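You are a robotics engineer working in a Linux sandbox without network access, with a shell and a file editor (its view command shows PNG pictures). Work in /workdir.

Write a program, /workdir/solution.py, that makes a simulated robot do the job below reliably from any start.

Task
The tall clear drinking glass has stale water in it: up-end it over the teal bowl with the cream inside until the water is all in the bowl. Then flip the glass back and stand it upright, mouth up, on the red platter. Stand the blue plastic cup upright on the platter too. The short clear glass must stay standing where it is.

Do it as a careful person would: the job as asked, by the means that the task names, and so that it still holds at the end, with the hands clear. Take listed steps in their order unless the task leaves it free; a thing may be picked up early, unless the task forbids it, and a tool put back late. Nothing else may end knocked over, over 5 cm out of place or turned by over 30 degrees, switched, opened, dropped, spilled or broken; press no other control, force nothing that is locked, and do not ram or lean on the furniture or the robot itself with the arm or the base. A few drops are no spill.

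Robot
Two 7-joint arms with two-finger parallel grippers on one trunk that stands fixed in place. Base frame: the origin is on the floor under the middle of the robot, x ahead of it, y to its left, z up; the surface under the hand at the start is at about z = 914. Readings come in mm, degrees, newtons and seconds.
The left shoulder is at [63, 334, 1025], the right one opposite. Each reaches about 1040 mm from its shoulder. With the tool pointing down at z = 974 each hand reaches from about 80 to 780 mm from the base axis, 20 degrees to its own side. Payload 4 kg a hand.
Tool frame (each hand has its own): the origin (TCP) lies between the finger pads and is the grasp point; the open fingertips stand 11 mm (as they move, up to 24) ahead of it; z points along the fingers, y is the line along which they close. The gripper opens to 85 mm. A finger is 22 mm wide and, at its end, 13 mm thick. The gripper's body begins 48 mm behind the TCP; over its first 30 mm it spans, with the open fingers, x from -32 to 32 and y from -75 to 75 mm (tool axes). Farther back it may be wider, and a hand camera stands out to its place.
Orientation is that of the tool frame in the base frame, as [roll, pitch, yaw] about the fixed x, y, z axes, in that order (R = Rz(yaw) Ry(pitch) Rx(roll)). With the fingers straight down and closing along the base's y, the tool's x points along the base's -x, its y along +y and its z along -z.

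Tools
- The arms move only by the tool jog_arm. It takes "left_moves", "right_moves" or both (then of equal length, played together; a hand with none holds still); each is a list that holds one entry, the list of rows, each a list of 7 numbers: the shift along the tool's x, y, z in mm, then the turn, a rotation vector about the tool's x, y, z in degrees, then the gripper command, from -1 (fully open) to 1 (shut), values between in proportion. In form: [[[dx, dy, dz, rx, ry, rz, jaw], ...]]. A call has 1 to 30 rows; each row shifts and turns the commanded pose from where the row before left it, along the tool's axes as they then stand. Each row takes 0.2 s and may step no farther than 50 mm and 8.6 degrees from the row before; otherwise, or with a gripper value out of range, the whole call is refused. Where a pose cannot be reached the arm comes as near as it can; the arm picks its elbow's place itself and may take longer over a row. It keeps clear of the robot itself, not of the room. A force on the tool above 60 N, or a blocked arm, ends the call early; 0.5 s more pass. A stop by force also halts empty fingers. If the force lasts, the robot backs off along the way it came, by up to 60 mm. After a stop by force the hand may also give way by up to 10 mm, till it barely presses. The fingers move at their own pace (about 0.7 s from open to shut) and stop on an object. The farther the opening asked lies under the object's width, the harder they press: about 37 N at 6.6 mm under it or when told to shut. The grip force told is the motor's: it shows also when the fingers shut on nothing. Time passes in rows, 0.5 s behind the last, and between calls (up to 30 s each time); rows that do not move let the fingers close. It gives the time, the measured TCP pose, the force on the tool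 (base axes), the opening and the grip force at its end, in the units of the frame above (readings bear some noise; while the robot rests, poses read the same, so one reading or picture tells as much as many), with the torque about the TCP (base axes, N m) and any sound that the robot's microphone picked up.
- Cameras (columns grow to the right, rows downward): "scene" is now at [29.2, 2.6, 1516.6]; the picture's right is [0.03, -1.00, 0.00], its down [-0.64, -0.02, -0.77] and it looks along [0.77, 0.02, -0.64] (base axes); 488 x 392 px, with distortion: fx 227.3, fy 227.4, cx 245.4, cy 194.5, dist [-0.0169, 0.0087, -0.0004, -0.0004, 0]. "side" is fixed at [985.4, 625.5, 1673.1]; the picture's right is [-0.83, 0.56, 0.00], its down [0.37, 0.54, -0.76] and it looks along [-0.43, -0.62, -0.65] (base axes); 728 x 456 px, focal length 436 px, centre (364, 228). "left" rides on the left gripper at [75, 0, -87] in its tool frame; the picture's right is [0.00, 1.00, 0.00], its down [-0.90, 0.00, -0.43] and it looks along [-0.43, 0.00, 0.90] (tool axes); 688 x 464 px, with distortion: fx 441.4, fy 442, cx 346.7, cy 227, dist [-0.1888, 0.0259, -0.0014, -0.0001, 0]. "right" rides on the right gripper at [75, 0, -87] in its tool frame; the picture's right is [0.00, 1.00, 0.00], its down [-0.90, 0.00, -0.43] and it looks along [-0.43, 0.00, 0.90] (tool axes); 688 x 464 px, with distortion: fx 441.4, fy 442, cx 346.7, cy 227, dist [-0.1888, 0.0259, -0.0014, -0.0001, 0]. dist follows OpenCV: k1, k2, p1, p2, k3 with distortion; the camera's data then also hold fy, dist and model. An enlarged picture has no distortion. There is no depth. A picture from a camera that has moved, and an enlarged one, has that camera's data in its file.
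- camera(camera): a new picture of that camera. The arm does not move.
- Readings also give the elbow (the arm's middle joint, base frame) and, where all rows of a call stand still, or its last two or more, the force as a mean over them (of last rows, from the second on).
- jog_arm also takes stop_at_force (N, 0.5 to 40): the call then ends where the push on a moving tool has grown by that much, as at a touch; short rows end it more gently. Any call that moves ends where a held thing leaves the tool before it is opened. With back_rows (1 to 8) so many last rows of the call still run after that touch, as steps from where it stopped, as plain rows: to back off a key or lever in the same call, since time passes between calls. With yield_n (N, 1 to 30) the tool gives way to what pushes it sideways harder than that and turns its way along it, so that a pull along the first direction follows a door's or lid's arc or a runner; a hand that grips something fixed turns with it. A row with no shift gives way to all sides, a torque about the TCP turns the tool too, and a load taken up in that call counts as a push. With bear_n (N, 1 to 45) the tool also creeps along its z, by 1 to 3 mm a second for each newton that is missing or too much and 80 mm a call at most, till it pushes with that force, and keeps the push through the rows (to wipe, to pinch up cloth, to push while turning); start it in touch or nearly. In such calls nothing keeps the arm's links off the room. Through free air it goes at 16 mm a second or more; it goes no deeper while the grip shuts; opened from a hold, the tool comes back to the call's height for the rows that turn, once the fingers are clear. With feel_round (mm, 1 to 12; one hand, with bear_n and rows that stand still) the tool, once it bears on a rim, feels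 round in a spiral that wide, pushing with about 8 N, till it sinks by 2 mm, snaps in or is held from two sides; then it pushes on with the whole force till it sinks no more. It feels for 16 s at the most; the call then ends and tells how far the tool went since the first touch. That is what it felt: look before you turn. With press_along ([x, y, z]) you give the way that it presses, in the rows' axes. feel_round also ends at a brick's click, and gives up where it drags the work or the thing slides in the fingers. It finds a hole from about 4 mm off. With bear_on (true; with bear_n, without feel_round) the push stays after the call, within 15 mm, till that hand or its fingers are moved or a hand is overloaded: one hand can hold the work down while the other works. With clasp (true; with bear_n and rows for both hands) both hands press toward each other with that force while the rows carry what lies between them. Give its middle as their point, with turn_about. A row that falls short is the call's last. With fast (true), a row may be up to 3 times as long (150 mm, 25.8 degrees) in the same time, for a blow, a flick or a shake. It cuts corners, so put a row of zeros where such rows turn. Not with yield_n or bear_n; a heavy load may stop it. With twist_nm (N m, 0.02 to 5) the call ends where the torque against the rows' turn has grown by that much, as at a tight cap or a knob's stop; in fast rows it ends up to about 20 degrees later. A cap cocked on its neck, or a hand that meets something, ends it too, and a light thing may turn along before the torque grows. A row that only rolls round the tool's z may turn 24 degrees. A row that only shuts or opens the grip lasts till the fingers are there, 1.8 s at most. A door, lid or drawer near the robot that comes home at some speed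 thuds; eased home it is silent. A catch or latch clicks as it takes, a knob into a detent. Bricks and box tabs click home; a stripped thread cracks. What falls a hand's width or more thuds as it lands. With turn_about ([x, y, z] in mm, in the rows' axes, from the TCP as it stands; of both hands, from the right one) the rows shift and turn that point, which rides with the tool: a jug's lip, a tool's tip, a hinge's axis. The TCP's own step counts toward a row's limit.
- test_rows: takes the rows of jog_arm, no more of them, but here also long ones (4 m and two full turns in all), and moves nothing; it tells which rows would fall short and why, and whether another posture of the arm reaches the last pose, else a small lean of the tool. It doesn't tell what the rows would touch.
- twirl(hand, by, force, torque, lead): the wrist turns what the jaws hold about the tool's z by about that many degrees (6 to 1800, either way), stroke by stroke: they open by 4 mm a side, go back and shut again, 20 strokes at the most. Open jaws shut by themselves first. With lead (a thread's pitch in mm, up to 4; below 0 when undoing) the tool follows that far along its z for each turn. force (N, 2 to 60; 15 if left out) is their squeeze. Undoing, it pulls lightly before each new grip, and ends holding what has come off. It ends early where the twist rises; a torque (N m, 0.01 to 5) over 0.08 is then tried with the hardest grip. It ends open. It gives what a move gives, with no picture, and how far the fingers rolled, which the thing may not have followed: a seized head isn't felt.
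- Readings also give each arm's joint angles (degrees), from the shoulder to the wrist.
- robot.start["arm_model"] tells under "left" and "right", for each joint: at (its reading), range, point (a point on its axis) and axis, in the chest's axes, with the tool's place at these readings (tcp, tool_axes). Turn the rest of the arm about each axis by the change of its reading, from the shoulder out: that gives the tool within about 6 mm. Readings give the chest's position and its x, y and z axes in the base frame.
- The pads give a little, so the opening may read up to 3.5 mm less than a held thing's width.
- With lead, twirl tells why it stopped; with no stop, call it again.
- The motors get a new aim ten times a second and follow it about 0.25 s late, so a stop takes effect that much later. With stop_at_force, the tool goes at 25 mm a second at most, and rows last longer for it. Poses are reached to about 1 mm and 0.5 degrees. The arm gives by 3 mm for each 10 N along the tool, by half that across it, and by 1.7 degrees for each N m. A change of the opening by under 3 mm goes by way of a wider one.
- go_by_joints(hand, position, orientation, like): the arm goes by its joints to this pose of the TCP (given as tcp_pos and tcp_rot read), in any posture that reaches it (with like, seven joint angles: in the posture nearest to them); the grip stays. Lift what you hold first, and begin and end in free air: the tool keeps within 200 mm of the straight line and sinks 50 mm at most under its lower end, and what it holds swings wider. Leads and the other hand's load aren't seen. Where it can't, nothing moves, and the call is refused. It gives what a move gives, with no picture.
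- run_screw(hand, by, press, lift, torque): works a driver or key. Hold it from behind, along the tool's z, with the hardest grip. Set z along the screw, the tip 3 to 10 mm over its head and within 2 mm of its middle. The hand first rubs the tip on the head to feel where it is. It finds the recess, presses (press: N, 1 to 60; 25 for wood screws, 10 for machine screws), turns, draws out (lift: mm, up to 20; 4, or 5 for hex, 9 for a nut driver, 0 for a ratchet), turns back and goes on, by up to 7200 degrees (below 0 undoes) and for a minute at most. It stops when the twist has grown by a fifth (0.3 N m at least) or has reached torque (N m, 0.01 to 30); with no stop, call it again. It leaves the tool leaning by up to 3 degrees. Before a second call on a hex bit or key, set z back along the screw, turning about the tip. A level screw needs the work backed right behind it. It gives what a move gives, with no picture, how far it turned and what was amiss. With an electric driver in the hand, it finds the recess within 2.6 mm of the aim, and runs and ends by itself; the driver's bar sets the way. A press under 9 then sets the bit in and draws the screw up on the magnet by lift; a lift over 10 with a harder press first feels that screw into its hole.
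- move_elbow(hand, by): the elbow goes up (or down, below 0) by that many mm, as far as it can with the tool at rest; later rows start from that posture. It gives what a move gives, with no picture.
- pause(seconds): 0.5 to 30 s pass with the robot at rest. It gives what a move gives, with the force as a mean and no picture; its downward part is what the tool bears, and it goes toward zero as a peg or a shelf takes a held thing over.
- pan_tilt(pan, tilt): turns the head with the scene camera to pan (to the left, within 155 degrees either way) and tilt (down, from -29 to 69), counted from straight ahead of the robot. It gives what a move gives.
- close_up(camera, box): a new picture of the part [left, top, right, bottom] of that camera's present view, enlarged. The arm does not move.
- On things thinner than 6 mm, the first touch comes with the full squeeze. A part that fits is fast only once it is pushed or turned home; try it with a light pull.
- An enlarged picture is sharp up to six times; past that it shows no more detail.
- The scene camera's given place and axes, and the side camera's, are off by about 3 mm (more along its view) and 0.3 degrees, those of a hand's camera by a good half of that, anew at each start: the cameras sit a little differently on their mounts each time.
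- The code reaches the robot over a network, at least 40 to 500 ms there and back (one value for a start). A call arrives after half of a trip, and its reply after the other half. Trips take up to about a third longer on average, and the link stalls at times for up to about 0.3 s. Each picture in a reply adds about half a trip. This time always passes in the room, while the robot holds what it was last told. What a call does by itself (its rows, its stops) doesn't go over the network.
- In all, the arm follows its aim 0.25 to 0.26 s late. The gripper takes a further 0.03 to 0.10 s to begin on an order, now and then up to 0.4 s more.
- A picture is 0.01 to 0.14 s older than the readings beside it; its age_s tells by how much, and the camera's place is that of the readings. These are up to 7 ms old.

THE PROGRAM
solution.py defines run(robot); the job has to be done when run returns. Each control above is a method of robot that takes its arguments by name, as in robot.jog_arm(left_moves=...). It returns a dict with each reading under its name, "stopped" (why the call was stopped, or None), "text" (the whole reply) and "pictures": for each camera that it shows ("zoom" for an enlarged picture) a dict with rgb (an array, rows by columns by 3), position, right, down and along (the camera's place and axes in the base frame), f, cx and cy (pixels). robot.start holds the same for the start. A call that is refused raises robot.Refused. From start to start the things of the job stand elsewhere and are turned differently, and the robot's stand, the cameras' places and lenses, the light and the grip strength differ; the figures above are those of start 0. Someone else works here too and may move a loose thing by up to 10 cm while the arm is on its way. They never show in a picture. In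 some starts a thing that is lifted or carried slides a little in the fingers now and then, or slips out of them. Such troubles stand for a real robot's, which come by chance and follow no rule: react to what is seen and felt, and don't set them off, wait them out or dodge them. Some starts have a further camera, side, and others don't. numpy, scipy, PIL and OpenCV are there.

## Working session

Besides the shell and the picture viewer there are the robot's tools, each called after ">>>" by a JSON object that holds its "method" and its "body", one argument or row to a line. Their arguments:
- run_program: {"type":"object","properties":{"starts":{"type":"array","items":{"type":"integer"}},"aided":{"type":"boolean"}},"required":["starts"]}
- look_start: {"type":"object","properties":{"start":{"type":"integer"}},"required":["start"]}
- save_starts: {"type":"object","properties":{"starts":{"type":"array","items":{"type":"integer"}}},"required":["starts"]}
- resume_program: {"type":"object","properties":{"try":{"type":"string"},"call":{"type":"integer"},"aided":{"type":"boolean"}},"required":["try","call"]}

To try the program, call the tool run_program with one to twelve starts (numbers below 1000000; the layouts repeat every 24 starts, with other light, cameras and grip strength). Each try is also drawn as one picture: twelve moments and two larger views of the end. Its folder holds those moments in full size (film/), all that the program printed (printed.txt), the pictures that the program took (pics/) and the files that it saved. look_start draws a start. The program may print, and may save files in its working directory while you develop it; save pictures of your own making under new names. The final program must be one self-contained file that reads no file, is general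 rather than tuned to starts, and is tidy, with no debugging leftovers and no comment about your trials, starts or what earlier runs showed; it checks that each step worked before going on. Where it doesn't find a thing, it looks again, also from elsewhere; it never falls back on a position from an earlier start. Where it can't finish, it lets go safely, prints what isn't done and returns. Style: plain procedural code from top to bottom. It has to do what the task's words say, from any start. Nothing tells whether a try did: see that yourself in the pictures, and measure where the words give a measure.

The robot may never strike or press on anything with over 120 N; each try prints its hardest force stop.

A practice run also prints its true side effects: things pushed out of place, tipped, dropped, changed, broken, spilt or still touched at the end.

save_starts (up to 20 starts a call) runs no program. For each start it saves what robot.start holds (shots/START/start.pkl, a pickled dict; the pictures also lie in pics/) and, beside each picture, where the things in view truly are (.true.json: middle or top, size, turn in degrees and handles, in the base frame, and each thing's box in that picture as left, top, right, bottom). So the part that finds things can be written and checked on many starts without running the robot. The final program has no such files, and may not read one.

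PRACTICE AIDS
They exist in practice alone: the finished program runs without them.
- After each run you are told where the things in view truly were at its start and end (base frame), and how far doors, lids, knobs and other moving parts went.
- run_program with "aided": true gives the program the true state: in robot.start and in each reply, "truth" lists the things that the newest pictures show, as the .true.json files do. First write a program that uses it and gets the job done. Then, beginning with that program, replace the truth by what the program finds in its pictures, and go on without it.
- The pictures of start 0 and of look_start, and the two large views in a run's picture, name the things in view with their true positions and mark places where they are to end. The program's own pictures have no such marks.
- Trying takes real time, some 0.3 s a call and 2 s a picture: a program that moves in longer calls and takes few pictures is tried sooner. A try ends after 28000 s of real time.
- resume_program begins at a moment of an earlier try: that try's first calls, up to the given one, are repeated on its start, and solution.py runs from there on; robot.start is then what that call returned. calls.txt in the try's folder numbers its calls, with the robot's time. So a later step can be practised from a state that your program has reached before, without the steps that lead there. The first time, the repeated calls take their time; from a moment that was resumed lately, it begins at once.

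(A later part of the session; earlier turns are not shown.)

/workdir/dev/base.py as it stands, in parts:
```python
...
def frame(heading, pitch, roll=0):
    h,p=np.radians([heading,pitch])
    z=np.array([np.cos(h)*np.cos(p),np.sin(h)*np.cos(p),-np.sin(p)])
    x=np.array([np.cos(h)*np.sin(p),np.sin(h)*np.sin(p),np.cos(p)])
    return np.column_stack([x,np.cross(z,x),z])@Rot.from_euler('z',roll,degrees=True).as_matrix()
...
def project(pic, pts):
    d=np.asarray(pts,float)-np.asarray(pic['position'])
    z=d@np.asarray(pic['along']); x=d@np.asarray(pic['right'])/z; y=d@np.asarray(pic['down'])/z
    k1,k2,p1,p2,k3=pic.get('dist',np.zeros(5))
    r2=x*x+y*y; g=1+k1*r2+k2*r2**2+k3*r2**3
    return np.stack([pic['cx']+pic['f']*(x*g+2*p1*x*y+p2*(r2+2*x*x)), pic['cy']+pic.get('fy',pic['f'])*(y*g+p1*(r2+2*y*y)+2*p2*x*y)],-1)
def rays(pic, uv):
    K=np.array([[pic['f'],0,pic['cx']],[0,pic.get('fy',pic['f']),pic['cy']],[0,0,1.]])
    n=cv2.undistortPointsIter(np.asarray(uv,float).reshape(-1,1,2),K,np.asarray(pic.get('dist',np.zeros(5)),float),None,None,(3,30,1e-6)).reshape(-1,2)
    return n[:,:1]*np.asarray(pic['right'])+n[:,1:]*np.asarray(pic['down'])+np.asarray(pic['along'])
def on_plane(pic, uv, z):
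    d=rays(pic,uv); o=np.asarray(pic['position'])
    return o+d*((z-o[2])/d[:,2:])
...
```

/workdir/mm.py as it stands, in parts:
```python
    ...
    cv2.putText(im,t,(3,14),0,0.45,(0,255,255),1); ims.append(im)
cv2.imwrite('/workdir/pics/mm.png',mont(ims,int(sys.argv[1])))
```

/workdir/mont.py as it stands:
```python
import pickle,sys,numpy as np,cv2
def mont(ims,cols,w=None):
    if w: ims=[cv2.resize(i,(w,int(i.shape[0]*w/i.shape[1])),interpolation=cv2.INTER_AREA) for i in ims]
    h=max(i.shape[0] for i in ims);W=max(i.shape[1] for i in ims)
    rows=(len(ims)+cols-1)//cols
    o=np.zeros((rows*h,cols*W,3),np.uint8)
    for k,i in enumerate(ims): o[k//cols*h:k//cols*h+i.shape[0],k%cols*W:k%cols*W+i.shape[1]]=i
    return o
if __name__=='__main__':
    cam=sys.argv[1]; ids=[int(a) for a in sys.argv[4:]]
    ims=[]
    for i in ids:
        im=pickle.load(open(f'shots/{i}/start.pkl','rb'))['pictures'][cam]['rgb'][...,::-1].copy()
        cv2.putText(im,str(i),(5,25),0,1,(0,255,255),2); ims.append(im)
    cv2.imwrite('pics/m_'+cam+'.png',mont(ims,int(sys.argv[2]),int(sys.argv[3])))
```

```bash
cd /workdir/runs/004_start0; ls; cut -c1-75 printed.txt | head -24; cat > /workdir/dev/grip.py <<'E'
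exec(open('/workdir/dev/base.py').read())
from mont import mont
ims=[]
for f in ['grip_0_-1.pkl','grip_0_-0.5.pkl','grip_90_-0.5.pkl']:
    z,sc,p,R,op,q=pickle.load(open(f,'rb')); print(op,q)
    # rectify on tool plane
    k=3
    a=0 if '90' not in f else 1
    best=np.argmin([abs(R[:,0]@z['along']),abs(R[:,1]@z['along'])])
    U,V=np.meshgrid(np.arange(-260,60,1/k),np.arange(-120,120,1/k))
    P=p+U[...,None]*R[:,2]+V[...,None]*R[:,best]
    uv=project(z,P).astype(np.float32)
    im=cv2.remap(z['rgb'][...,::-1],uv[...,0],uv[...,1],cv2.INTER_LINEAR)
    im=(255*(im/255)**0.6).astype(np.uint8)
    for u in range(-260,60,20):
        cv2.line(im,((u+260)*k,0),((u+260)*k,im.shape[0]),(0,255,0) if u==0 else (0,120,0),1); cv2.putText(im,str(u),((u+260)*k,12),0,.4,(0,0,255))
    for v in range(-120,120,20):
        cv2.line(im,(0,(v+120)*k),(im.shape[1],(v+120)*k),(0,255,0) if v==0 else (0,120,0),1); cv2.putText(im,'xy'[best]+str(v),(0,(v+120)*k),0,.4,(0,0,255))
    ims.append(im); print(R.T@(z['position']-p))
cv2.imwrite('/workdir/pics/mm.png',mont(ims,2))
E
python3 /workdir/dev/grip.py
```

```text
calls.txt
film
film.png
grip_0_-0.5.pkl
grip_0_-1.pkl
grip_90_-0.5.pkl
pics
printed.txt
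solution.py
[32.3, 31.1, 29.1, 57.9, -16.7, 84.1, 12.1]
0 0 [671.2, 148.9, 945.2] [-0.1, 0.8, 1.3] stopped in row 14 (left hand): t
30 0 [654.1, 125.2, 945.2] [-0.3, -0.3, -0.2] stopped in row 16 (left hand)
55 0 [637.9, 104.7, 945.3] [-1.0, -0.6, 0.2] stopped in row 15 (left hand):
75 0 [626.4, 89.1, 945.3] [0.2, -0.6, 0.3] stopped in row 15 (left hand): t
90 0 [618.0, 77.0, 945.3] [0.4, 0.1, 0.9] stopped in row 15 (left hand): th
105 0 [607.8, 64.9, 953.0] [-0.4, 0.0, 0.7] stopped in row 10 (left hand): 
120 0 [598.6, 53.2, 957.9] [-0.4, 0.2, 0.6] stopped in row 8 (left hand): t
135 0 [589.8, 42.1, 967.1] [0.7, -0.3, 0.1] stopped in row 3 (left hand): t
-55 0 [703.6, 193.0, 945.5] [0.0, 0.6, 1.3] stopped in row 15 (left hand): 
-75 0 [716.2, 210.5, 945.2] [0.1, -0.2, 0.6] stopped in row 15 (left hand):
-90 0 [724.4, 220.0, 946.1] [-0.6, -0.3, 0.8] stopped in row 15 (left hand)
-105 0 [735.3, 233.5, 952.3] [-0.4, -0.7, 0.5] stopped in row 11 (left hand
0 30 [695.1, 132.0, 945.5] [-0.3, -0.3, 0.2] stopped in row 15 (left hand):
0 55 [714.7, 115.9, 945.4] [0.2, -0.2, 1.0] stopped in row 14 (left hand): 
0 75 [730.5, 103.7, 947.0] [0.4, -0.7, 0.5] stopped in row 14 (left hand): 
0 90 [742.7, 94.8, 970.9] [-0.4, -1.1, 0.1] stopped in row 2 (left hand): t
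0 -30 [647.2, 167.3, 945.4] [0.9, 0.0, 0.5] stopped in row 15 (left hand): 
0 -55 [626.1, 183.1, 945.3] [-0.6, 0.8, 1.4] stopped in row 14 (left hand):
0 -75 [611.8, 192.4, 945.1] [0.2, -0.1, -0.3] stopped in row 15 (left hand)
0 -90 [599.4, 203.1, 952.6] [0.0, 0.2, 0.7] stopped in row 11 (left hand): 
0 -105 [587.1, 211.9, 958.4] [-0.8, -0.9, 0.2] stopped in row 7 (left hand)
0 -120 [576.1, 220.6, 968.6] [0.0, -0.6, 0.3] stopped in row 2 (left hand):
t: 159.9
85.6 [139.5, -46.3, 83.5, 105.9, -57.4, 25.4, 165.2]
[455.  -17.7 -78.8]
64.3 [139.4, -46.2, 83.4, 106.1, -57.6, 25.3, 164.9]
[454.4 -13.5 -78.8]
64.3 [147.2, -65.9, 64.7, 106.1, 34.4, 16.5, 173.5]
[ -16.1 -454.4  -81. ]
```

View /workdir/pics/mm.png

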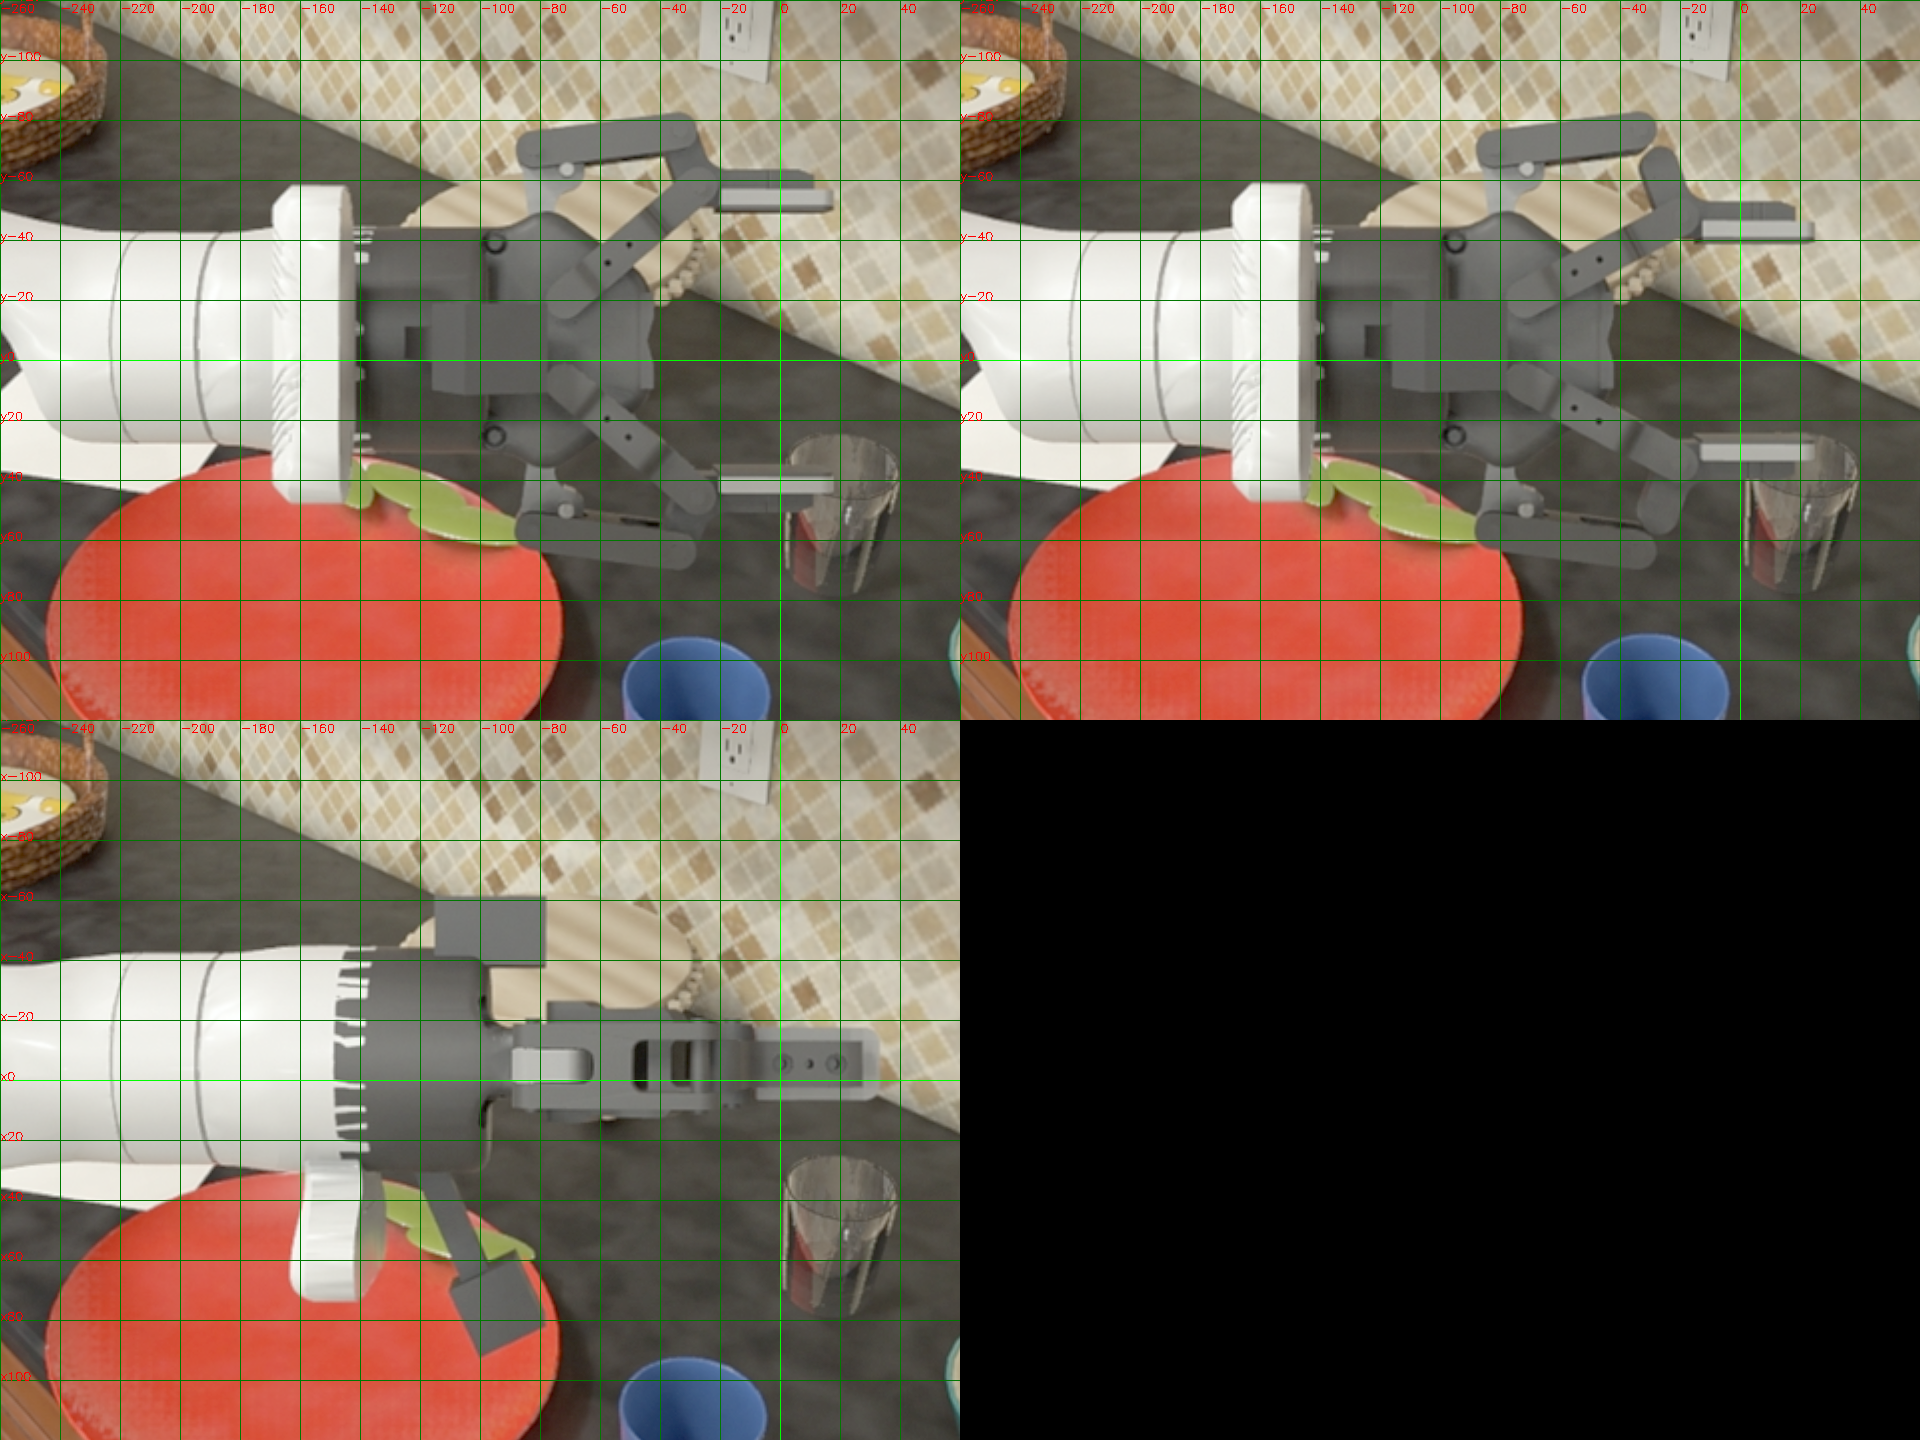

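```bash
cd /workdir; cat >> dev/base.py <<'E'
E
cat > dev/util.py <<'E'
import json,sys
sys.path.insert(0,'/workdir')
from mont import mont
def load(f):
    p=json.load(open(f+'.json')); p={k:(np.array(v) if isinstance(v,list) else v) for k,v in p.items()}
    p['rgb']=cv2.imread(f+'.png')[...,::-1].copy(); return p
E
cat > dev/shape.py <<'E'
exec(open('/workdir/dev/base.py').read()); exec(open('/workdir/dev/util.py').read())
d='/workdir/runs/003_start0/pics/'
ims=[]
a=np.linspace(0,2*np.pi,60)
def circ(c,r,z): return np.stack([c[0]+r*np.cos(a),c[1]+r*np.sin(a),z+0*a],1)
for f,c,rt,rb,h in [('002_zoom',(417,-134),34,29,120),('004_zoom',(417,-134),34,29,120),('003_zoom',(534,-74),36.5,29,100),('014_zoom',(742,-191),36,30,85),('016_zoom',(586,-295),68,35,59),('015_zoom',(671,149),150,100,28)]:
    p=load(d+f); im=cv2.resize(p['rgb'][...,::-1],None,fx=1.5,fy=1.5,interpolation=cv2.INTER_CUBIC)
    for r,z in((rt,914+h),(rb,914)):
        for u in project(p,circ(c,r,z)): cv2.circle(im,tuple(np.round((u+.5)*1.5-.5).astype(int)),1,(0,255,0),-1)
    ims.append(im[:590,100:732] if f!='004_zoom' else im[:590,200:832])
cv2.imwrite('/workdir/pics/mm.png',mont(ims,3))
E
python3 dev/shape.py
```

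```text
(no output)
```

View /workdir/pics/mm.png

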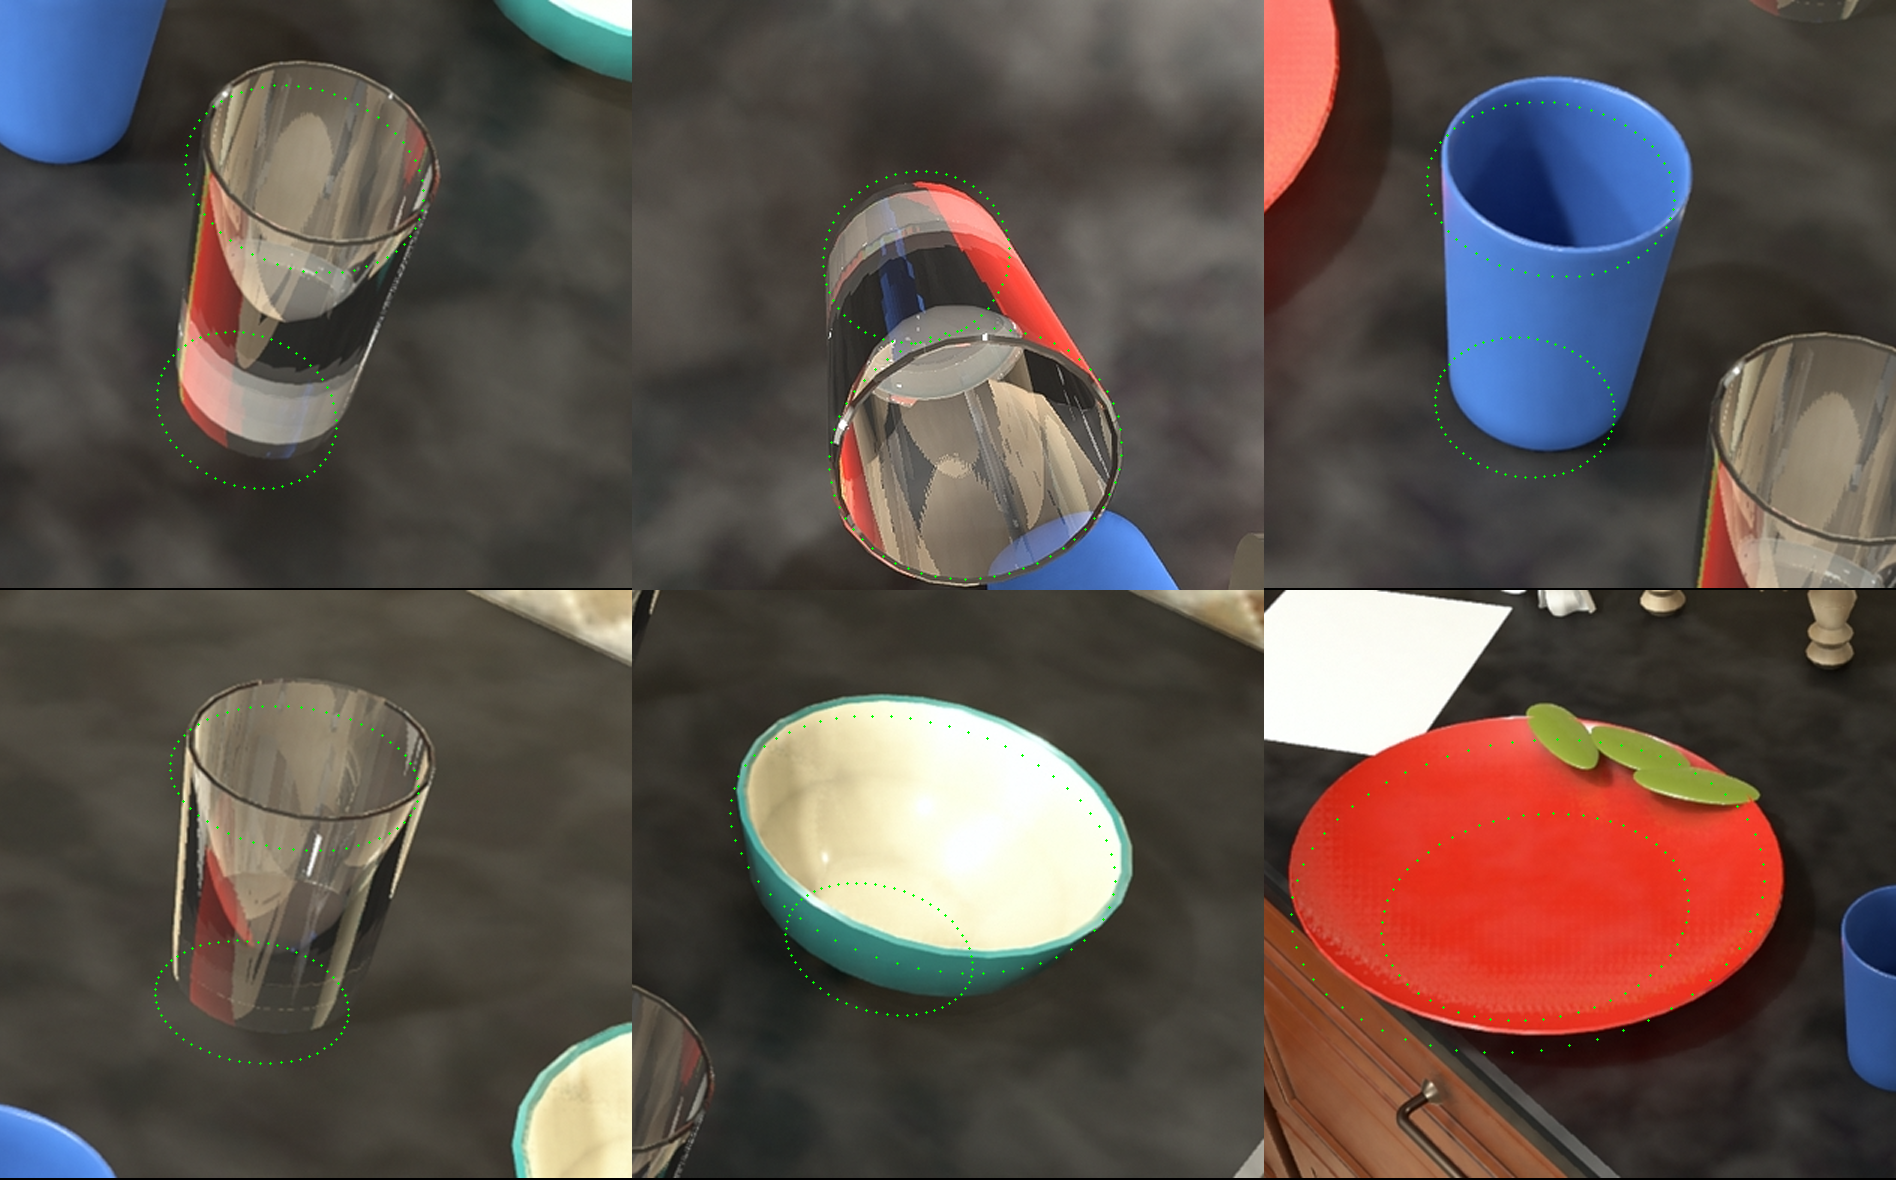

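View /workdir/runs/003_start0/pics/018_scene.png

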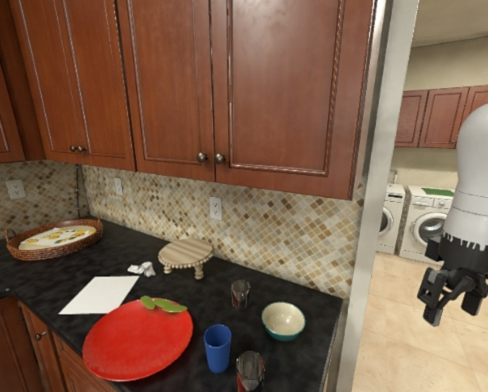

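```bash
cd /workdir; cat > dev/cab.py <<'E'
exec(open('/workdir/dev/base.py').read()); exec(open('/workdir/dev/util.py').read())
p=load('/workdir/runs/003_start0/pics/018_scene'); s=load('/workdir/runs/003_start0/pics/000_side')
print(on_plane(p,[(352,198),(136,171),(45,159)],1372))
print(on_plane(s,[(313,2),(127,170)],1372))
print('wall/counter',on_plane(p,[(343,299),(90,222)],914))
print('stand',on_plane(p,[(186,252)],1000),on_plane(s,[(148,322),(148+72,310),(76,345)],1000))
q=load('/workdir/runs/003_start0/pics/000_scene')
print('corner',on_plane(q,[(307,340),(115,152)],914))
def tri(p,u,s,v):
    a=rays(p,[u])[0];b=rays(s,[v])[0]
    t=np.linalg.lstsq(np.stack([a,-b],1),s['position']-p['position'],rcond=None)[0]
    return p['position']+t[0]*a, s['position']+t[1]*b
print(tri(p,(136,171),s,(127,170)), tri(p,(186,252),s,(148,322)))
E
python3 dev/cab.py
```

```text
[[ 574.6 -494.3 1372. ]
 [1281.7  218.1 1372. ]
 [2077.2  992.9 1372. ]]
[[ 385.1 -489.4 1372. ]
 [ 970.4   79.9 1372. ]]
wall/counter [[ 675.5 -601.7  914. ]
 [1871.3  695.9  914. ]]
stand [[1066.8   -1.2 1000. ]] [[1036.2  -23.  1000. ]
 [ 913.7   26.4 1000. ]
 [1156.2  -43.7 1000. ]]
corner [[ 223.7 -136.5  914. ]
 [1091.4  738.   914. ]]
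(array([ 973. ,  158.2, 1417.4]), array([ 972.6,  159.1, 1415.7])) (array([1033.6,   -1.9, 1017.9]), array([1034.7,   -3.8, 1019.9]))
```

```bash
cd /workdir; cat > dev/kin.py <<'E'
def chain(model, q):
    """Joint points, joint axes, TCP and tool axes for a batch of joint angles (chest frame)."""
    q=np.atleast_2d(q); n=len(q)
    R=np.tile(np.eye(3),(n,1,1)); t=np.zeros((n,3)); pts=[]; axes=[]
    for i in range(7):
        a=np.array(model['axis'][i],float); a/=np.linalg.norm(a); p=np.array(model['point'][i],float)
        pts.append(R@p+t); axes.append(R@a)
        K=np.cross(np.eye(3),a); th=np.radians(q[:,i]-model['at'][i])[:,None,None]
        R=R@(np.eye(3)+np.sin(th)*K+(1-np.cos(th))*(K@K))
        t=pts[-1]-R@p
    return np.stack(pts,1),np.stack(axes,1),R@np.array(model['tcp'])+t,R@np.array(model['tool_axes']).T
def solve(model,chest,q,P,Rs,iters=30,margin=6):
    q=np.array(np.broadcast_to(q,(len(P),7)),float); lo,hi=np.array(model['range']).T
    for it in range(iters+1):
        pts,axes,tcp,R=chain(model,q)
        e=np.concatenate([(P-chest-tcp)/300,Rot.from_matrix(Rs@R.transpose(0,2,1)).as_rotvec()],1)
        if it==iters: break
        J=np.concatenate([np.cross(axes,tcp[:,None]-pts)/300,axes],2).transpose(0,2,1)
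        dq=(J.transpose(0,2,1)@np.linalg.solve(J@J.transpose(0,2,1)+0.002*np.eye(6),e[...,None]))[...,0]
        dq*=np.minimum(1,0.3/(np.abs(dq).max(1,keepdims=True)+1e-9))
        q=np.clip(q+np.degrees(dq),lo+margin,hi-margin)
    return q,np.linalg.norm(e,axis=1)<0.004,pts+chest
E
cat > dev/k1.py <<'E'
exec(open('/workdir/dev/base.py').read()); exec(open('/workdir/dev/kin.py').read())
s=pickle.load(open('/workdir/shots/0/start.pkl','rb')); chest=np.array(s['chest position'])
m=s['arm_model']['left']
print(chain(m,[64.1, -6.4, 10.7, 133.7, -17.7, -28.8, 15.4])[2:]+(chest,), frame(-45,10))
def seed(hand,P,Rs):
    sh=np.array([63,334 if hand=='left' else -334,1025]); w=P-309*Rs[:,:,2]-sh
    az=np.degrees(np.arctan2(w[:,1],w[:,0]))
    q=np.tile([0,20,0,120,0,-40,0.],(len(P),1)); q[:,0]=-az*(1 if hand=='left' else 1)
    return q
for hand in ('left','right'):
  m=s['arm_model'][hand]
  for q in ([0,20,0,120,0,-40,0.],[30,20,0,120,0,-40,0.],[0,20,0,120,0,-40,90.]): print(hand,q,chain(m,q)[2],chain(m,q)[3][0].T.round(2).tolist())
E
python3 dev/k1.py
```

```text
(array([[400.2, -49.6, 174.9]]), array([[[ 0.1, -0.7,  0.7],
        [-0.1, -0.7, -0.7],
        [ 1. , -0. , -0.2]]]), array([  -0.1,   -0.1, 1024.7])) [[ 0.1 -0.7  0.7]
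 [-0.1 -0.7 -0.7]
 [ 1.   0.  -0.2]]
left [0, 20, 0, 120, 0, -40, 0.0] [[710.8 328.6 101. ]] [[0.17, -0.0, 0.98], [-0.0, -1.0, -0.0], [0.98, -0.0, -0.17]]
left [30, 20, 0, 120, 0, -40, 0.0] [[622.9   3.4 101. ]] [[0.15, -0.09, 0.98], [-0.5, -0.87, -0.0], [0.85, -0.49, -0.17]]
left [0, 20, 0, 120, 0, -40, 90.0] [[710.8 328.6 101. ]] [[-0.0, -1.0, -0.0], [-0.17, 0.0, -0.98], [0.98, -0.0, -0.17]]
right [0, 20, 0, 120, 0, -40, 0.0] [[ 710.8 -328.5  100.8]] [[0.17, -0.0, 0.98], [0.0, -1.0, -0.0], [0.98, 0.0, -0.17]]
right [30, 20, 0, 120, 0, -40, 0.0] [[622.8  -3.3 100.8]] [[0.15, 0.09, 0.98], [0.5, -0.87, -0.0], [0.85, 0.49, -0.17]]
right [0, 20, 0, 120, 0, -40, 90.0] [[ 710.8 -328.5  100.7]] [[-0.0, 1.0, 0.0], [0.17, -0.0, 0.98], [0.98, 0.0, -0.17]]
```

```bash
cd /workdir; cat > dev/k2.py <<'E'
exec(open('/workdir/dev/base.py').read()); exec(open('/workdir/dev/kin.py').read())
import json,glob
s=pickle.load(open('/workdir/shots/0/start.pkl','rb')); chest=np.array(s['chest position'])
H=[(0,y,z,r) for y0,z,r in((49,0,15),(52,-22,17),(62,-42,17),(58,-78,18)) for y in(y0,-y0)]
H+=[(0,20,-72,27),(0,-20,-72,27),(-44,0,-100,24),(80,0,-97,24),(58,25,-157,27),(58,-25,-157,27)]+[(0,0,z,44) for z in (-125,-160,-195,-230,-265)]+[(0,0,-309,55)]
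H=np.array(H,float)
def clear(P,Rs,obs):
    c=P[:,None]+np.einsum('nij,kj->nki',Rs,H[:,:3]); g=c[...,2]-914-H[:,3]
    for x,y,r,top in obs:
        g=np.minimum(g,np.hypot(np.maximum(np.hypot(c[...,0]-x,c[...,1]-y)-r,0),np.maximum(c[...,2]-top,0))-H[:,3])
    return g.min(1)
def seed(hand,P,Rs):
    sg=1 if hand=='left' else -1
    w=P-309*Rs[:,:,2]-np.array([63,334*sg,1025])
    q=np.tile([0,20,0,120,0,-40,0.],(len(P),1)); q[:,0]=-sg*np.degrees(np.arctan2(w[:,1],w[:,0]))
    return q
def pole(pts):
    t=np.linspace(0,1,6)[None,:,None]
    c=np.concatenate([pts[:,3:4]*(1-t)+pts[:,5:6]*t,pts[:,5:6]*(1-t)+pts[:,6:7]*t],1)
    return np.hypot(c[...,0],c[...,1]).min(1)
def follow(hand,paths,obs):
    m=s['arm_model'][hand]; q=None; ok=True; cl=1e9
    for P,Rs in paths:
        if q is None: q=seed(hand,P,Rs)
        q,g,pts=solve(m,chest,q,P,Rs,25,4); ok=ok&g&(pole(pts)>100); cl=np.minimum(cl,clear(P,Rs,obs))
    return np.where(ok,cl,-99)
def runs(hs,c,th=12):
    g=hs[c>th]
    return (f'{g.min():4d}..{g.max():4d} n{len(g):2d} c{c.max():3.0f}' if len(g) else f'      none     c{c.max():3.0f}')
for i in range(24):
    th={}
    for f in glob.glob(f'shots/{i}/pics/*.true.json'):
        for t in json.load(open(f))['things']: th[t['name'].split()[0]]=np.array(t['centre'])
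    O={'cup':(*th['plastic'][:2],37,1014),'bowl':(*th['soup'][:2],70,973),'plat':(*th['red'][:2],165,952),'short':(*th['short'][:2],36,999)}
    for hand in('left','right'):
        sg=1 if hand=='left' else -1
        hs=np.arange(-100,41,10)*sg
        line=f'{i:2d} {hand[0]} '
        for p in (10,20):
            Rs=np.array([frame(h,p) for h in hs]); d=np.array([frame(h,0)[:,2] for h in hs])
            g=np.array([*th['water'][:2],914+78])-4*d
            c=follow(hand,[(g-60*d+[0,0,95],Rs),(g-50*d+[0,0,10],Rs),(g,Rs)],O.values())
            line+=f' |p{p} G '+runs(hs,c)
            best=-99
            for sr in(1,-1):
                path=[]
                for roll in (0,45,90,135,175):
                    Rr=np.array([frame(h,p*(1-roll/175)-(p-8)*roll/175,sr*roll) for h in hs])
                    ax=Rr@(frame(0,p).T@[0,0,1.])
                    P=np.array([*th['soup'][:2],1075+p])-ax*[42,42,0]
                    path.append((P,Rr))
                best=np.maximum(best,follow(hand,path,O.values()))
            line+=' P '+runs(hs,best)
            g=np.array([*th['red'][:2],923+78])+45*d
            line+=' S '+runs(hs,follow(hand,[(g+[0,0,100],Rs),(g,Rs),(g-60*d,Rs)],[O['cup'],O['bowl'],O['short']]))
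        print(line)
E
python3 dev/k2.py
```

```text
 0 l  |p10 G  -70.. -30 n 2 c 28 P       none     c 10 S -100..  30 n14 c 37 |p20 G  -70.. -30 n 3 c 45 P       none     c  0 S -100..  40 n15 c 56
 0 r  |p10 G   70.. 100 n 4 c 28 P       none     c 10 S  -30..  90 n 9 c 37 |p20 G   70.. 100 n 4 c 47 P       none     c  0 S  -20.. 100 n12 c 56
 1 l  |p10 G       none     c  6 P       none     c 10 S  -80..  10 n10 c 37 |p20 G       none     c 11 P       none     c  0 S  -80..  40 n13 c 56
 1 r  |p10 G    0..   0 n 1 c 18 P       none     c 10 S    0..  70 n 5 c 37 |p20 G    0..  90 n 5 c 18 P       none     c  0 S    0..  70 n 8 c 56
 2 l  |p10 G       none     c-17 P       none     c 10 S  -90..  10 n11 c 37 |p20 G  -20.. -20 n 1 c 15 P       none     c  0 S  -80..  40 n13 c 56
 2 r  |p10 G   70.. 100 n 4 c 24 P       none     c 10 S  -10..  70 n 6 c 37 |p20 G  -10.. 100 n 5 c 28 P       none     c  0 S  -10..  70 n 9 c 56
 3 l  |p10 G       none     c 10 P       none     c 10 S -100..  10 n12 c 37 |p20 G  -70.. -20 n 2 c 47 P       none     c  0 S -100..  20 n13 c 56
 3 r  |p10 G   80.. 100 n 3 c 28 P       none     c 10 S  -20..  80 n 7 c 37 |p20 G   80.. 100 n 3 c 47 P       none     c  0 S  -10..  90 n 9 c 56
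 4 l  |p10 G       none     c-29 P       none     c 10 S -100..  40 n12 c 37 |p20 G       none     c  4 P       none     c  0 S -100..  40 n15 c 56
 4 r  |p10 G       none     c  6 P       none     c 10 S  -10..  80 n 7 c 37 |p20 G       none     c 10 P       none     c  0 S  -10..  90 n11 c 56
 5 l  |p10 G -100.. -70 n 4 c 28 P       none     c 10 S  -90..  30 n13 c 37 |p20 G -100.. -20 n 7 c 47 P       none     c  0 S  -90..  40 n14 c 56
 5 r  |p10 G   70.. 100 n 4 c 28 P       none     c 10 S  -10..  80 n 6 c 37 |p20 G  -10.. 100 n 5 c 47 P       none     c  0 S  -10..  80 n 9 c 56
 6 l  |p10 G  -30.. -30 n 1 c 28 P       none     c 10 S -100..  20 n13 c 37 |p20 G  -40.. -30 n 2 c 36 P       none     c  0 S -100..  40 n15 c 56
 6 r  |p10 G   70.. 100 n 4 c 28 P       none     c 10 S  -30..  80 n 8 c 37 |p20 G   70.. 100 n 4 c 47 P       none     c  0 S  -20.. 100 n13 c 56
 7 l  |p10 G       none     c-16 P       none     c 10 S  -90..  40 n10 c 37 |p20 G  -30.. -20 n 2 c 47 P       none     c  0 S  -90..  40 n14 c 56
 7 r  |p10 G   70.. 100 n 4 c 28 P       none     c 10 S  -20..  80 n 7 c 37 |p20 G  -10.. 100 n 5 c 47 P       none     c  0 S  -10..  80 n10 c 56
 8 l  |p10 G  -90.. -30 n 4 c 28 P       none     c 10 S -100..  20 n13 c 37 |p20 G  -90.. -30 n 5 c 47 P       none     c  0 S -100..  30 n14 c 56
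 8 r  |p10 G   70.. 100 n 4 c 28 P       none     c 10 S  -30..  80 n 8 c 37 |p20 G   70.. 100 n 4 c 47 P       none     c  0 S  -30..  90 n11 c 56
 9 l  |p10 G -100.. -70 n 4 c 28 P       none     c 10 S  -90..  20 n12 c 37 |p20 G -100.. -20 n 7 c 47 P       none     c  0 S  -90..  30 n13 c 56
 9 r  |p10 G       none     c 11 P       none     c 10 S  -20..  80 n 7 c 37 |p20 G  -10..  90 n 4 c 47 P       none     c  0 S  -10..  80 n 8 c 56
10 l  |p10 G  -70.. -70 n 1 c 18 P       none     c 10 S  -90..   0 n10 c 37 |p20 G  -70.. -20 n 4 c 47 P       none     c  0 S  -90..  40 n12 c 56
10 r  |p10 G   70.. 100 n 4 c 28 P       none     c 10 S  -20..  80 n 7 c 37 |p20 G  -10.. 100 n 5 c 47 P       none     c  0 S  -10..  80 n 8 c 56
11 l  |p10 G       none     c-18 P       none     c 10 S -100..   0 n11 c 37 |p20 G       none     c-17 P       none     c  0 S -100..  40 n15 c 56
11 r  |p10 G   70.. 100 n 4 c 28 P       none     c 10 S  -40..  90 n10 c 37 |p20 G   70.. 100 n 4 c 37 P       none     c  0 S  -40.. 100 n15 c 56
12 l  |p10 G -100.. -20 n 6 c 28 P       none     c 10 S  -80..  40 n13 c 37 |p20 G -100.. -10 n 8 c 47 P       none     c  0 S  -80..  40 n13 c 56
12 r  |p10 G    0.. 100 n 5 c 28 P       none     c 10 S    0..  50 n 6 c 37 |p20 G  -20.. 100 n 8 c 47 P       none     c  0 S    0..  70 n 8 c 56
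13 l  |p10 G  -20.. -20 n 1 c 15 P       none     c 10 S  -80..   0 n 9 c 37 |p20 G  -20.. -10 n 2 c 18 P       none     c  0 S  -80..  40 n13 c 56
13 r  |p10 G    0.. 100 n 5 c 28 P       none     c 10 S    0..  70 n 4 c 37 |p20 G  -20.. 100 n 8 c 47 P       none     c  0 S    0..  70 n 8 c 56
14 l  |p10 G       none     c-44 P       none     c 10 S -100..  40 n12 c 37 |p20 G  -20.. -20 n 1 c 13 P       none     c  0 S -100..  40 n15 c 56
14 r  |p10 G   80.. 100 n 3 c 28 P       none     c 10 S  -20..  80 n 8 c 37 |p20 G   80.. 100 n 3 c 32 P       none     c  0 S  -10..  90 n11 c 56
15 l  |p10 G       none     c-17 P       none     c 10 S -100..  10 n12 c 37 |p20 G  -20.. -20 n 1 c 14 P       none     c  0 S -100..  40 n15 c 56
15 r  |p10 G   80..  90 n 2 c 25 P       none     c 10 S  -20..  80 n 7 c 37 |p20 G   80..  90 n 2 c 28 P       none     c  0 S  -10..  90 n11 c 56
16 l  |p10 G  -20.. -20 n 1 c 28 P       none     c 10 S  -90..   0 n10 c 37 |p20 G  -30.. -10 n 3 c 47 P       none     c  0 S  -90..  40 n14 c 56
16 r  |p10 G    0..  90 n 4 c 28 P       none     c 10 S    0..  80 n 5 c 36 |p20 G  -20.. 100 n 8 c 47 P       none     c  0 S    0..  70 n 8 c 56
17 l  |p10 G   40..  40 n 1 c 15 P       none     c 10 S  -80..  40 n10 c 37 |p20 G       none     c-17 P       none     c  0 S  -80..  40 n13 c 56
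17 r  |p10 G   60.. 100 n 5 c 28 P       none     c 10 S  -20..  80 n 8 c 37 |p20 G   60.. 100 n 5 c 34 P       none     c  0 S  -10..  70 n 9 c 56
18 l  |p10 G       none     c-15 P       none     c 10 S  -90..  10 n11 c 37 |p20 G  -10.. -10 n 1 c 27 P       none     c  0 S  -90..  40 n13 c 56
18 r  |p10 G   70..  90 n 3 c 28 P       none     c 10 S  -10..  80 n 6 c 37 |p20 G    0.. 100 n 5 c 34 P       none     c  0 S    0..  80 n 8 c 56
19 l  |p10 G -100.. -20 n 6 c 28 P       none     c 10 S  -80..  30 n12 c 37 |p20 G -100.. -10 n 8 c 47 P       none     c  0 S  -80..  40 n13 c 56
19 r  |p10 G    0.. 100 n 5 c 28 P       none     c 10 S    0..  30 n 4 c 37 |p20 G  -20.. 100 n 8 c 47 P       none     c  0 S    0..  70 n 7 c 56
20 l  |p10 G  -50.. -30 n 3 c 28 P       none     c 10 S -100..  10 n12 c 37 |p20 G  -50.. -30 n 3 c 33 P       none     c  0 S  -90..  20 n12 c 56
20 r  |p10 G   60.. 100 n 5 c 28 P       none     c 10 S  -30..  80 n 8 c 37 |p20 G  -40.. 100 n 8 c 47 P       none     c  0 S  -30..  90 n11 c 56
21 l  |p10 G   40..  40 n 1 c 28 P       none     c 10 S  -90..  20 n12 c 37 |p20 G  -10..  40 n 2 c 47 P       none     c  0 S  -80..  40 n13 c 56
21 r  |p10 G  -10..  90 n 5 c 28 P       none     c 10 S  -10..  80 n 6 c 37 |p20 G  -10..  90 n 6 c 40 P       none     c  0 S  -10..  80 n10 c 56
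22 l  |p10 G       none     c-17 P       none     c 10 S  -90..  10 n11 c 37 |p20 G  -20.. -20 n 1 c 16 P       none     c  0 S  -90..  40 n14 c 56
22 r  |p10 G   70..  80 n 2 c 17 P       none     c 10 S  -20..  80 n 7 c 37 |p20 G  -10.. 100 n 5 c 23 P       none     c  0 S  -10..  80 n10 c 56
23 l  |p10 G  -30.. -30 n 1 c 28 P       none     c 10 S -100..  40 n11 c 37 |p20 G  -40.. -30 n 2 c 47 P       none     c  0 S -100..  40 n15 c 56
23 r  |p10 G   70..  80 n 2 c 16 P       none     c 10 S  -30..  80 n 8 c 37 |p20 G   70.. 100 n 4 c 16 P       none     c  0 S  -30..  90 n13 c 56
```

```bash
cd /workdir; cat > dev/k3.py <<'E'
exec(open('/workdir/dev/base.py').read()); exec(open('/workdir/dev/kin.py').read())
import json,glob
from mont import mont
S=[pickle.load(open(f'/workdir/shots/{i}/start.pkl','rb')) for i in range(24)]
TH=[]
for i in range(24):
    th={}
    for f in glob.glob(f'shots/{i}/pics/*.true.json'):
        for t in json.load(open(f))['things']: th[t['name'].split()[0]]=np.array(t['centre'])
    TH.append(th)
s=S[0]; chest=np.array(s['chest position']); ims=[]
for hand,P,h,p in [('left',(380,330,1200),-50,15),('left',(420,360,1220),-58,17),('right',(350,-310,1200),38,15),('right',(340,-340,1220),42,15)]:
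    sg=1 if hand=='left' else -1
    R=frame(h,p); P=np.array(P,float); m=s['arm_model'][hand]
    w=P-309*R[:,2]-[63,334*sg,1025]
    for q0 in ([-sg*np.degrees(np.arctan2(w[1],w[0])),0,0,110,-80,-90,0],[-sg*np.degrees(np.arctan2(w[1],w[0])),0,0,110,90,90,-60],[0,-20,0,120,0,-20,0]):
        q,ok,pts=solve(m,chest,q0,P[None],R[None],80)
        worst=[]
        for s2 in S:
            t=np.linspace(0,1,30)[:,None]; qq=np.array(s2[hand+'_joint angles'])*(1-t)+q*t
            a,_,tcp,_=chain(m,qq); a=a+chest; tcp=tcp+chest
            hi=a[...,2]>1345
            u=(tcp[-1]-tcp[0]);u/=np.linalg.norm(u);d=tcp-tcp[0]
            worst.append([a[...,0][hi].max(),tcp[:,2].min(),np.linalg.norm(d-np.outer(d@u,u),axis=1).max(),(tcp[:,0]-tcp[:,1]).max(),tcp[:,2].max()])
        worst=np.array(worst)
        print(hand,ok,q[0],'elbow',pts[0,3],'wrist',pts[0,5],'maxx',worst[:,0].max().round(),'minz',worst[:,1].min().round(),'dev',worst[:,2:].max(0).round())
    pic=dict(s['pictures']['left']); pic['position']=P+R@[75,0,-87]; pic['right']=R[:,1]; pic['down']=R@[-.9,0,-.43]; pic['along']=R@[-.43,0,.9]
    im=pic['rgb'][...,::-1].copy()//2
    for th in TH:
        for n,c in th.items():
            u=project(pic,c); cv2.circle(im,tuple(u.astype(int)),int({'red':160,'soup':70}.get(n,40)*441/((c-pic['position'])@pic['along'])),{'red':(0,0,255),'soup':(200,255,0),'plastic':(255,0,0),'water':(255,255,255),'short':(0,255,255)}[n],1)
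    ims.append(im)
cv2.imwrite('pics/mm.png',mont(ims,2))
E
python3 dev/k3.py
```

```text
left [False] [-111.    66.1 -125.3  120.7 -169.   -40.2 -136.3] elbow [ -91.7  681.4 1200.2] wrist [ 187.   561.2 1282. ] maxx 513.0 minz 1163.0 dev [ 351.  624. 1302.]
left [ True] [-42.9  89.9 167.7 122.8  71.9 111.  -36.2] elbow [ 355.7  629.7 1023.8] wrist [ 188.   559.1 1280.2] maxx 568.0 minz 1103.0 dev [ 392.  287. 1343.]
left [ True] [ 81.1 -80.   37.7 123.4  37.7  49.2   7.5] elbow [   2.4  739.6 1101.7] wrist [ 188.   559.2 1280. ] maxx 367.0 minz 1200.0 dev [ 115.  287. 1316.]
left [False] [ -42.    91.6  169.   106.6 -107.6 -111.   162.2] elbow [ 360.3  624.8 1011.7] wrist [ 257.1  617.4 1308.6] maxx 572.0 minz 1059.0 dev [ 581.  430. 1622.]
left [False] [-42.   91.6 169.  106.5  72.5 111.  -17.7] elbow [ 360.4  624.7 1011.7] wrist [ 257.3  617.7 1308.6] maxx 572.0 minz 1113.0 dev [ 410.  287. 1378.]
left [ True] [ 91.9 -81.3  39.8 107.2  35.3  63.4  18.5] elbow [  80.2  744.8 1092.6] wrist [ 263.3  611.1 1310.4] maxx 367.0 minz 1220.0 dev [ 155.  287. 1353.]
right [ True] [  53.5  -63.8   38.2  134.1 -169.   -28.8 -156.2] elbow [-158.3 -636.  1214.1] wrist [ 114.4 -494.  1280.2] maxx 369.0 minz 1200.0 dev [ 388.  772. 1618.]
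right [False] [-138.5  -20.4  -47.5  126.9  -62.4  111.  -169. ] elbow [ 167.9 -224.5 1417.5] wrist [ 128.6 -512.8 1297.9] maxx 411.0 minz 1155.0 dev [  80.  733. 1257.]
right [ True] [ 63.5 -70.   32.4 133.9  34.6  34.5  -2.3] elbow [-110.1 -685.8 1171.7] wrist [ 114.6 -494.3 1280. ] maxx 369.0 minz 1200.0 dev [  72.  685. 1284.]
right [ True] [-121.2   67.4 -136.4  124.2 -169.   -40.1 -149.3] elbow [-154.4 -652.6 1190.1] wrist [ 117.8 -540.  1300.2] maxx 518.0 minz 1159.0 dev [ 349.  987. 1354.]
right [False] [-105.2   -9.   -25.3  124.7  -63.7  111.  -169. ] elbow [  72.  -262.3 1439.8] wrist [ 117.3 -540.  1299.3] maxx 427.0 minz 1174.0 dev [  76.  684. 1257.]
right [ True] [ 68.1 -75.8  31.2 126.   31.7  46.8   4. ] elbow [ -86.1 -710.  1131.4] wrist [ 118.  -540.3 1300. ] maxx 369.0 minz 1220.0 dev [  83.  685. 1306.]
```

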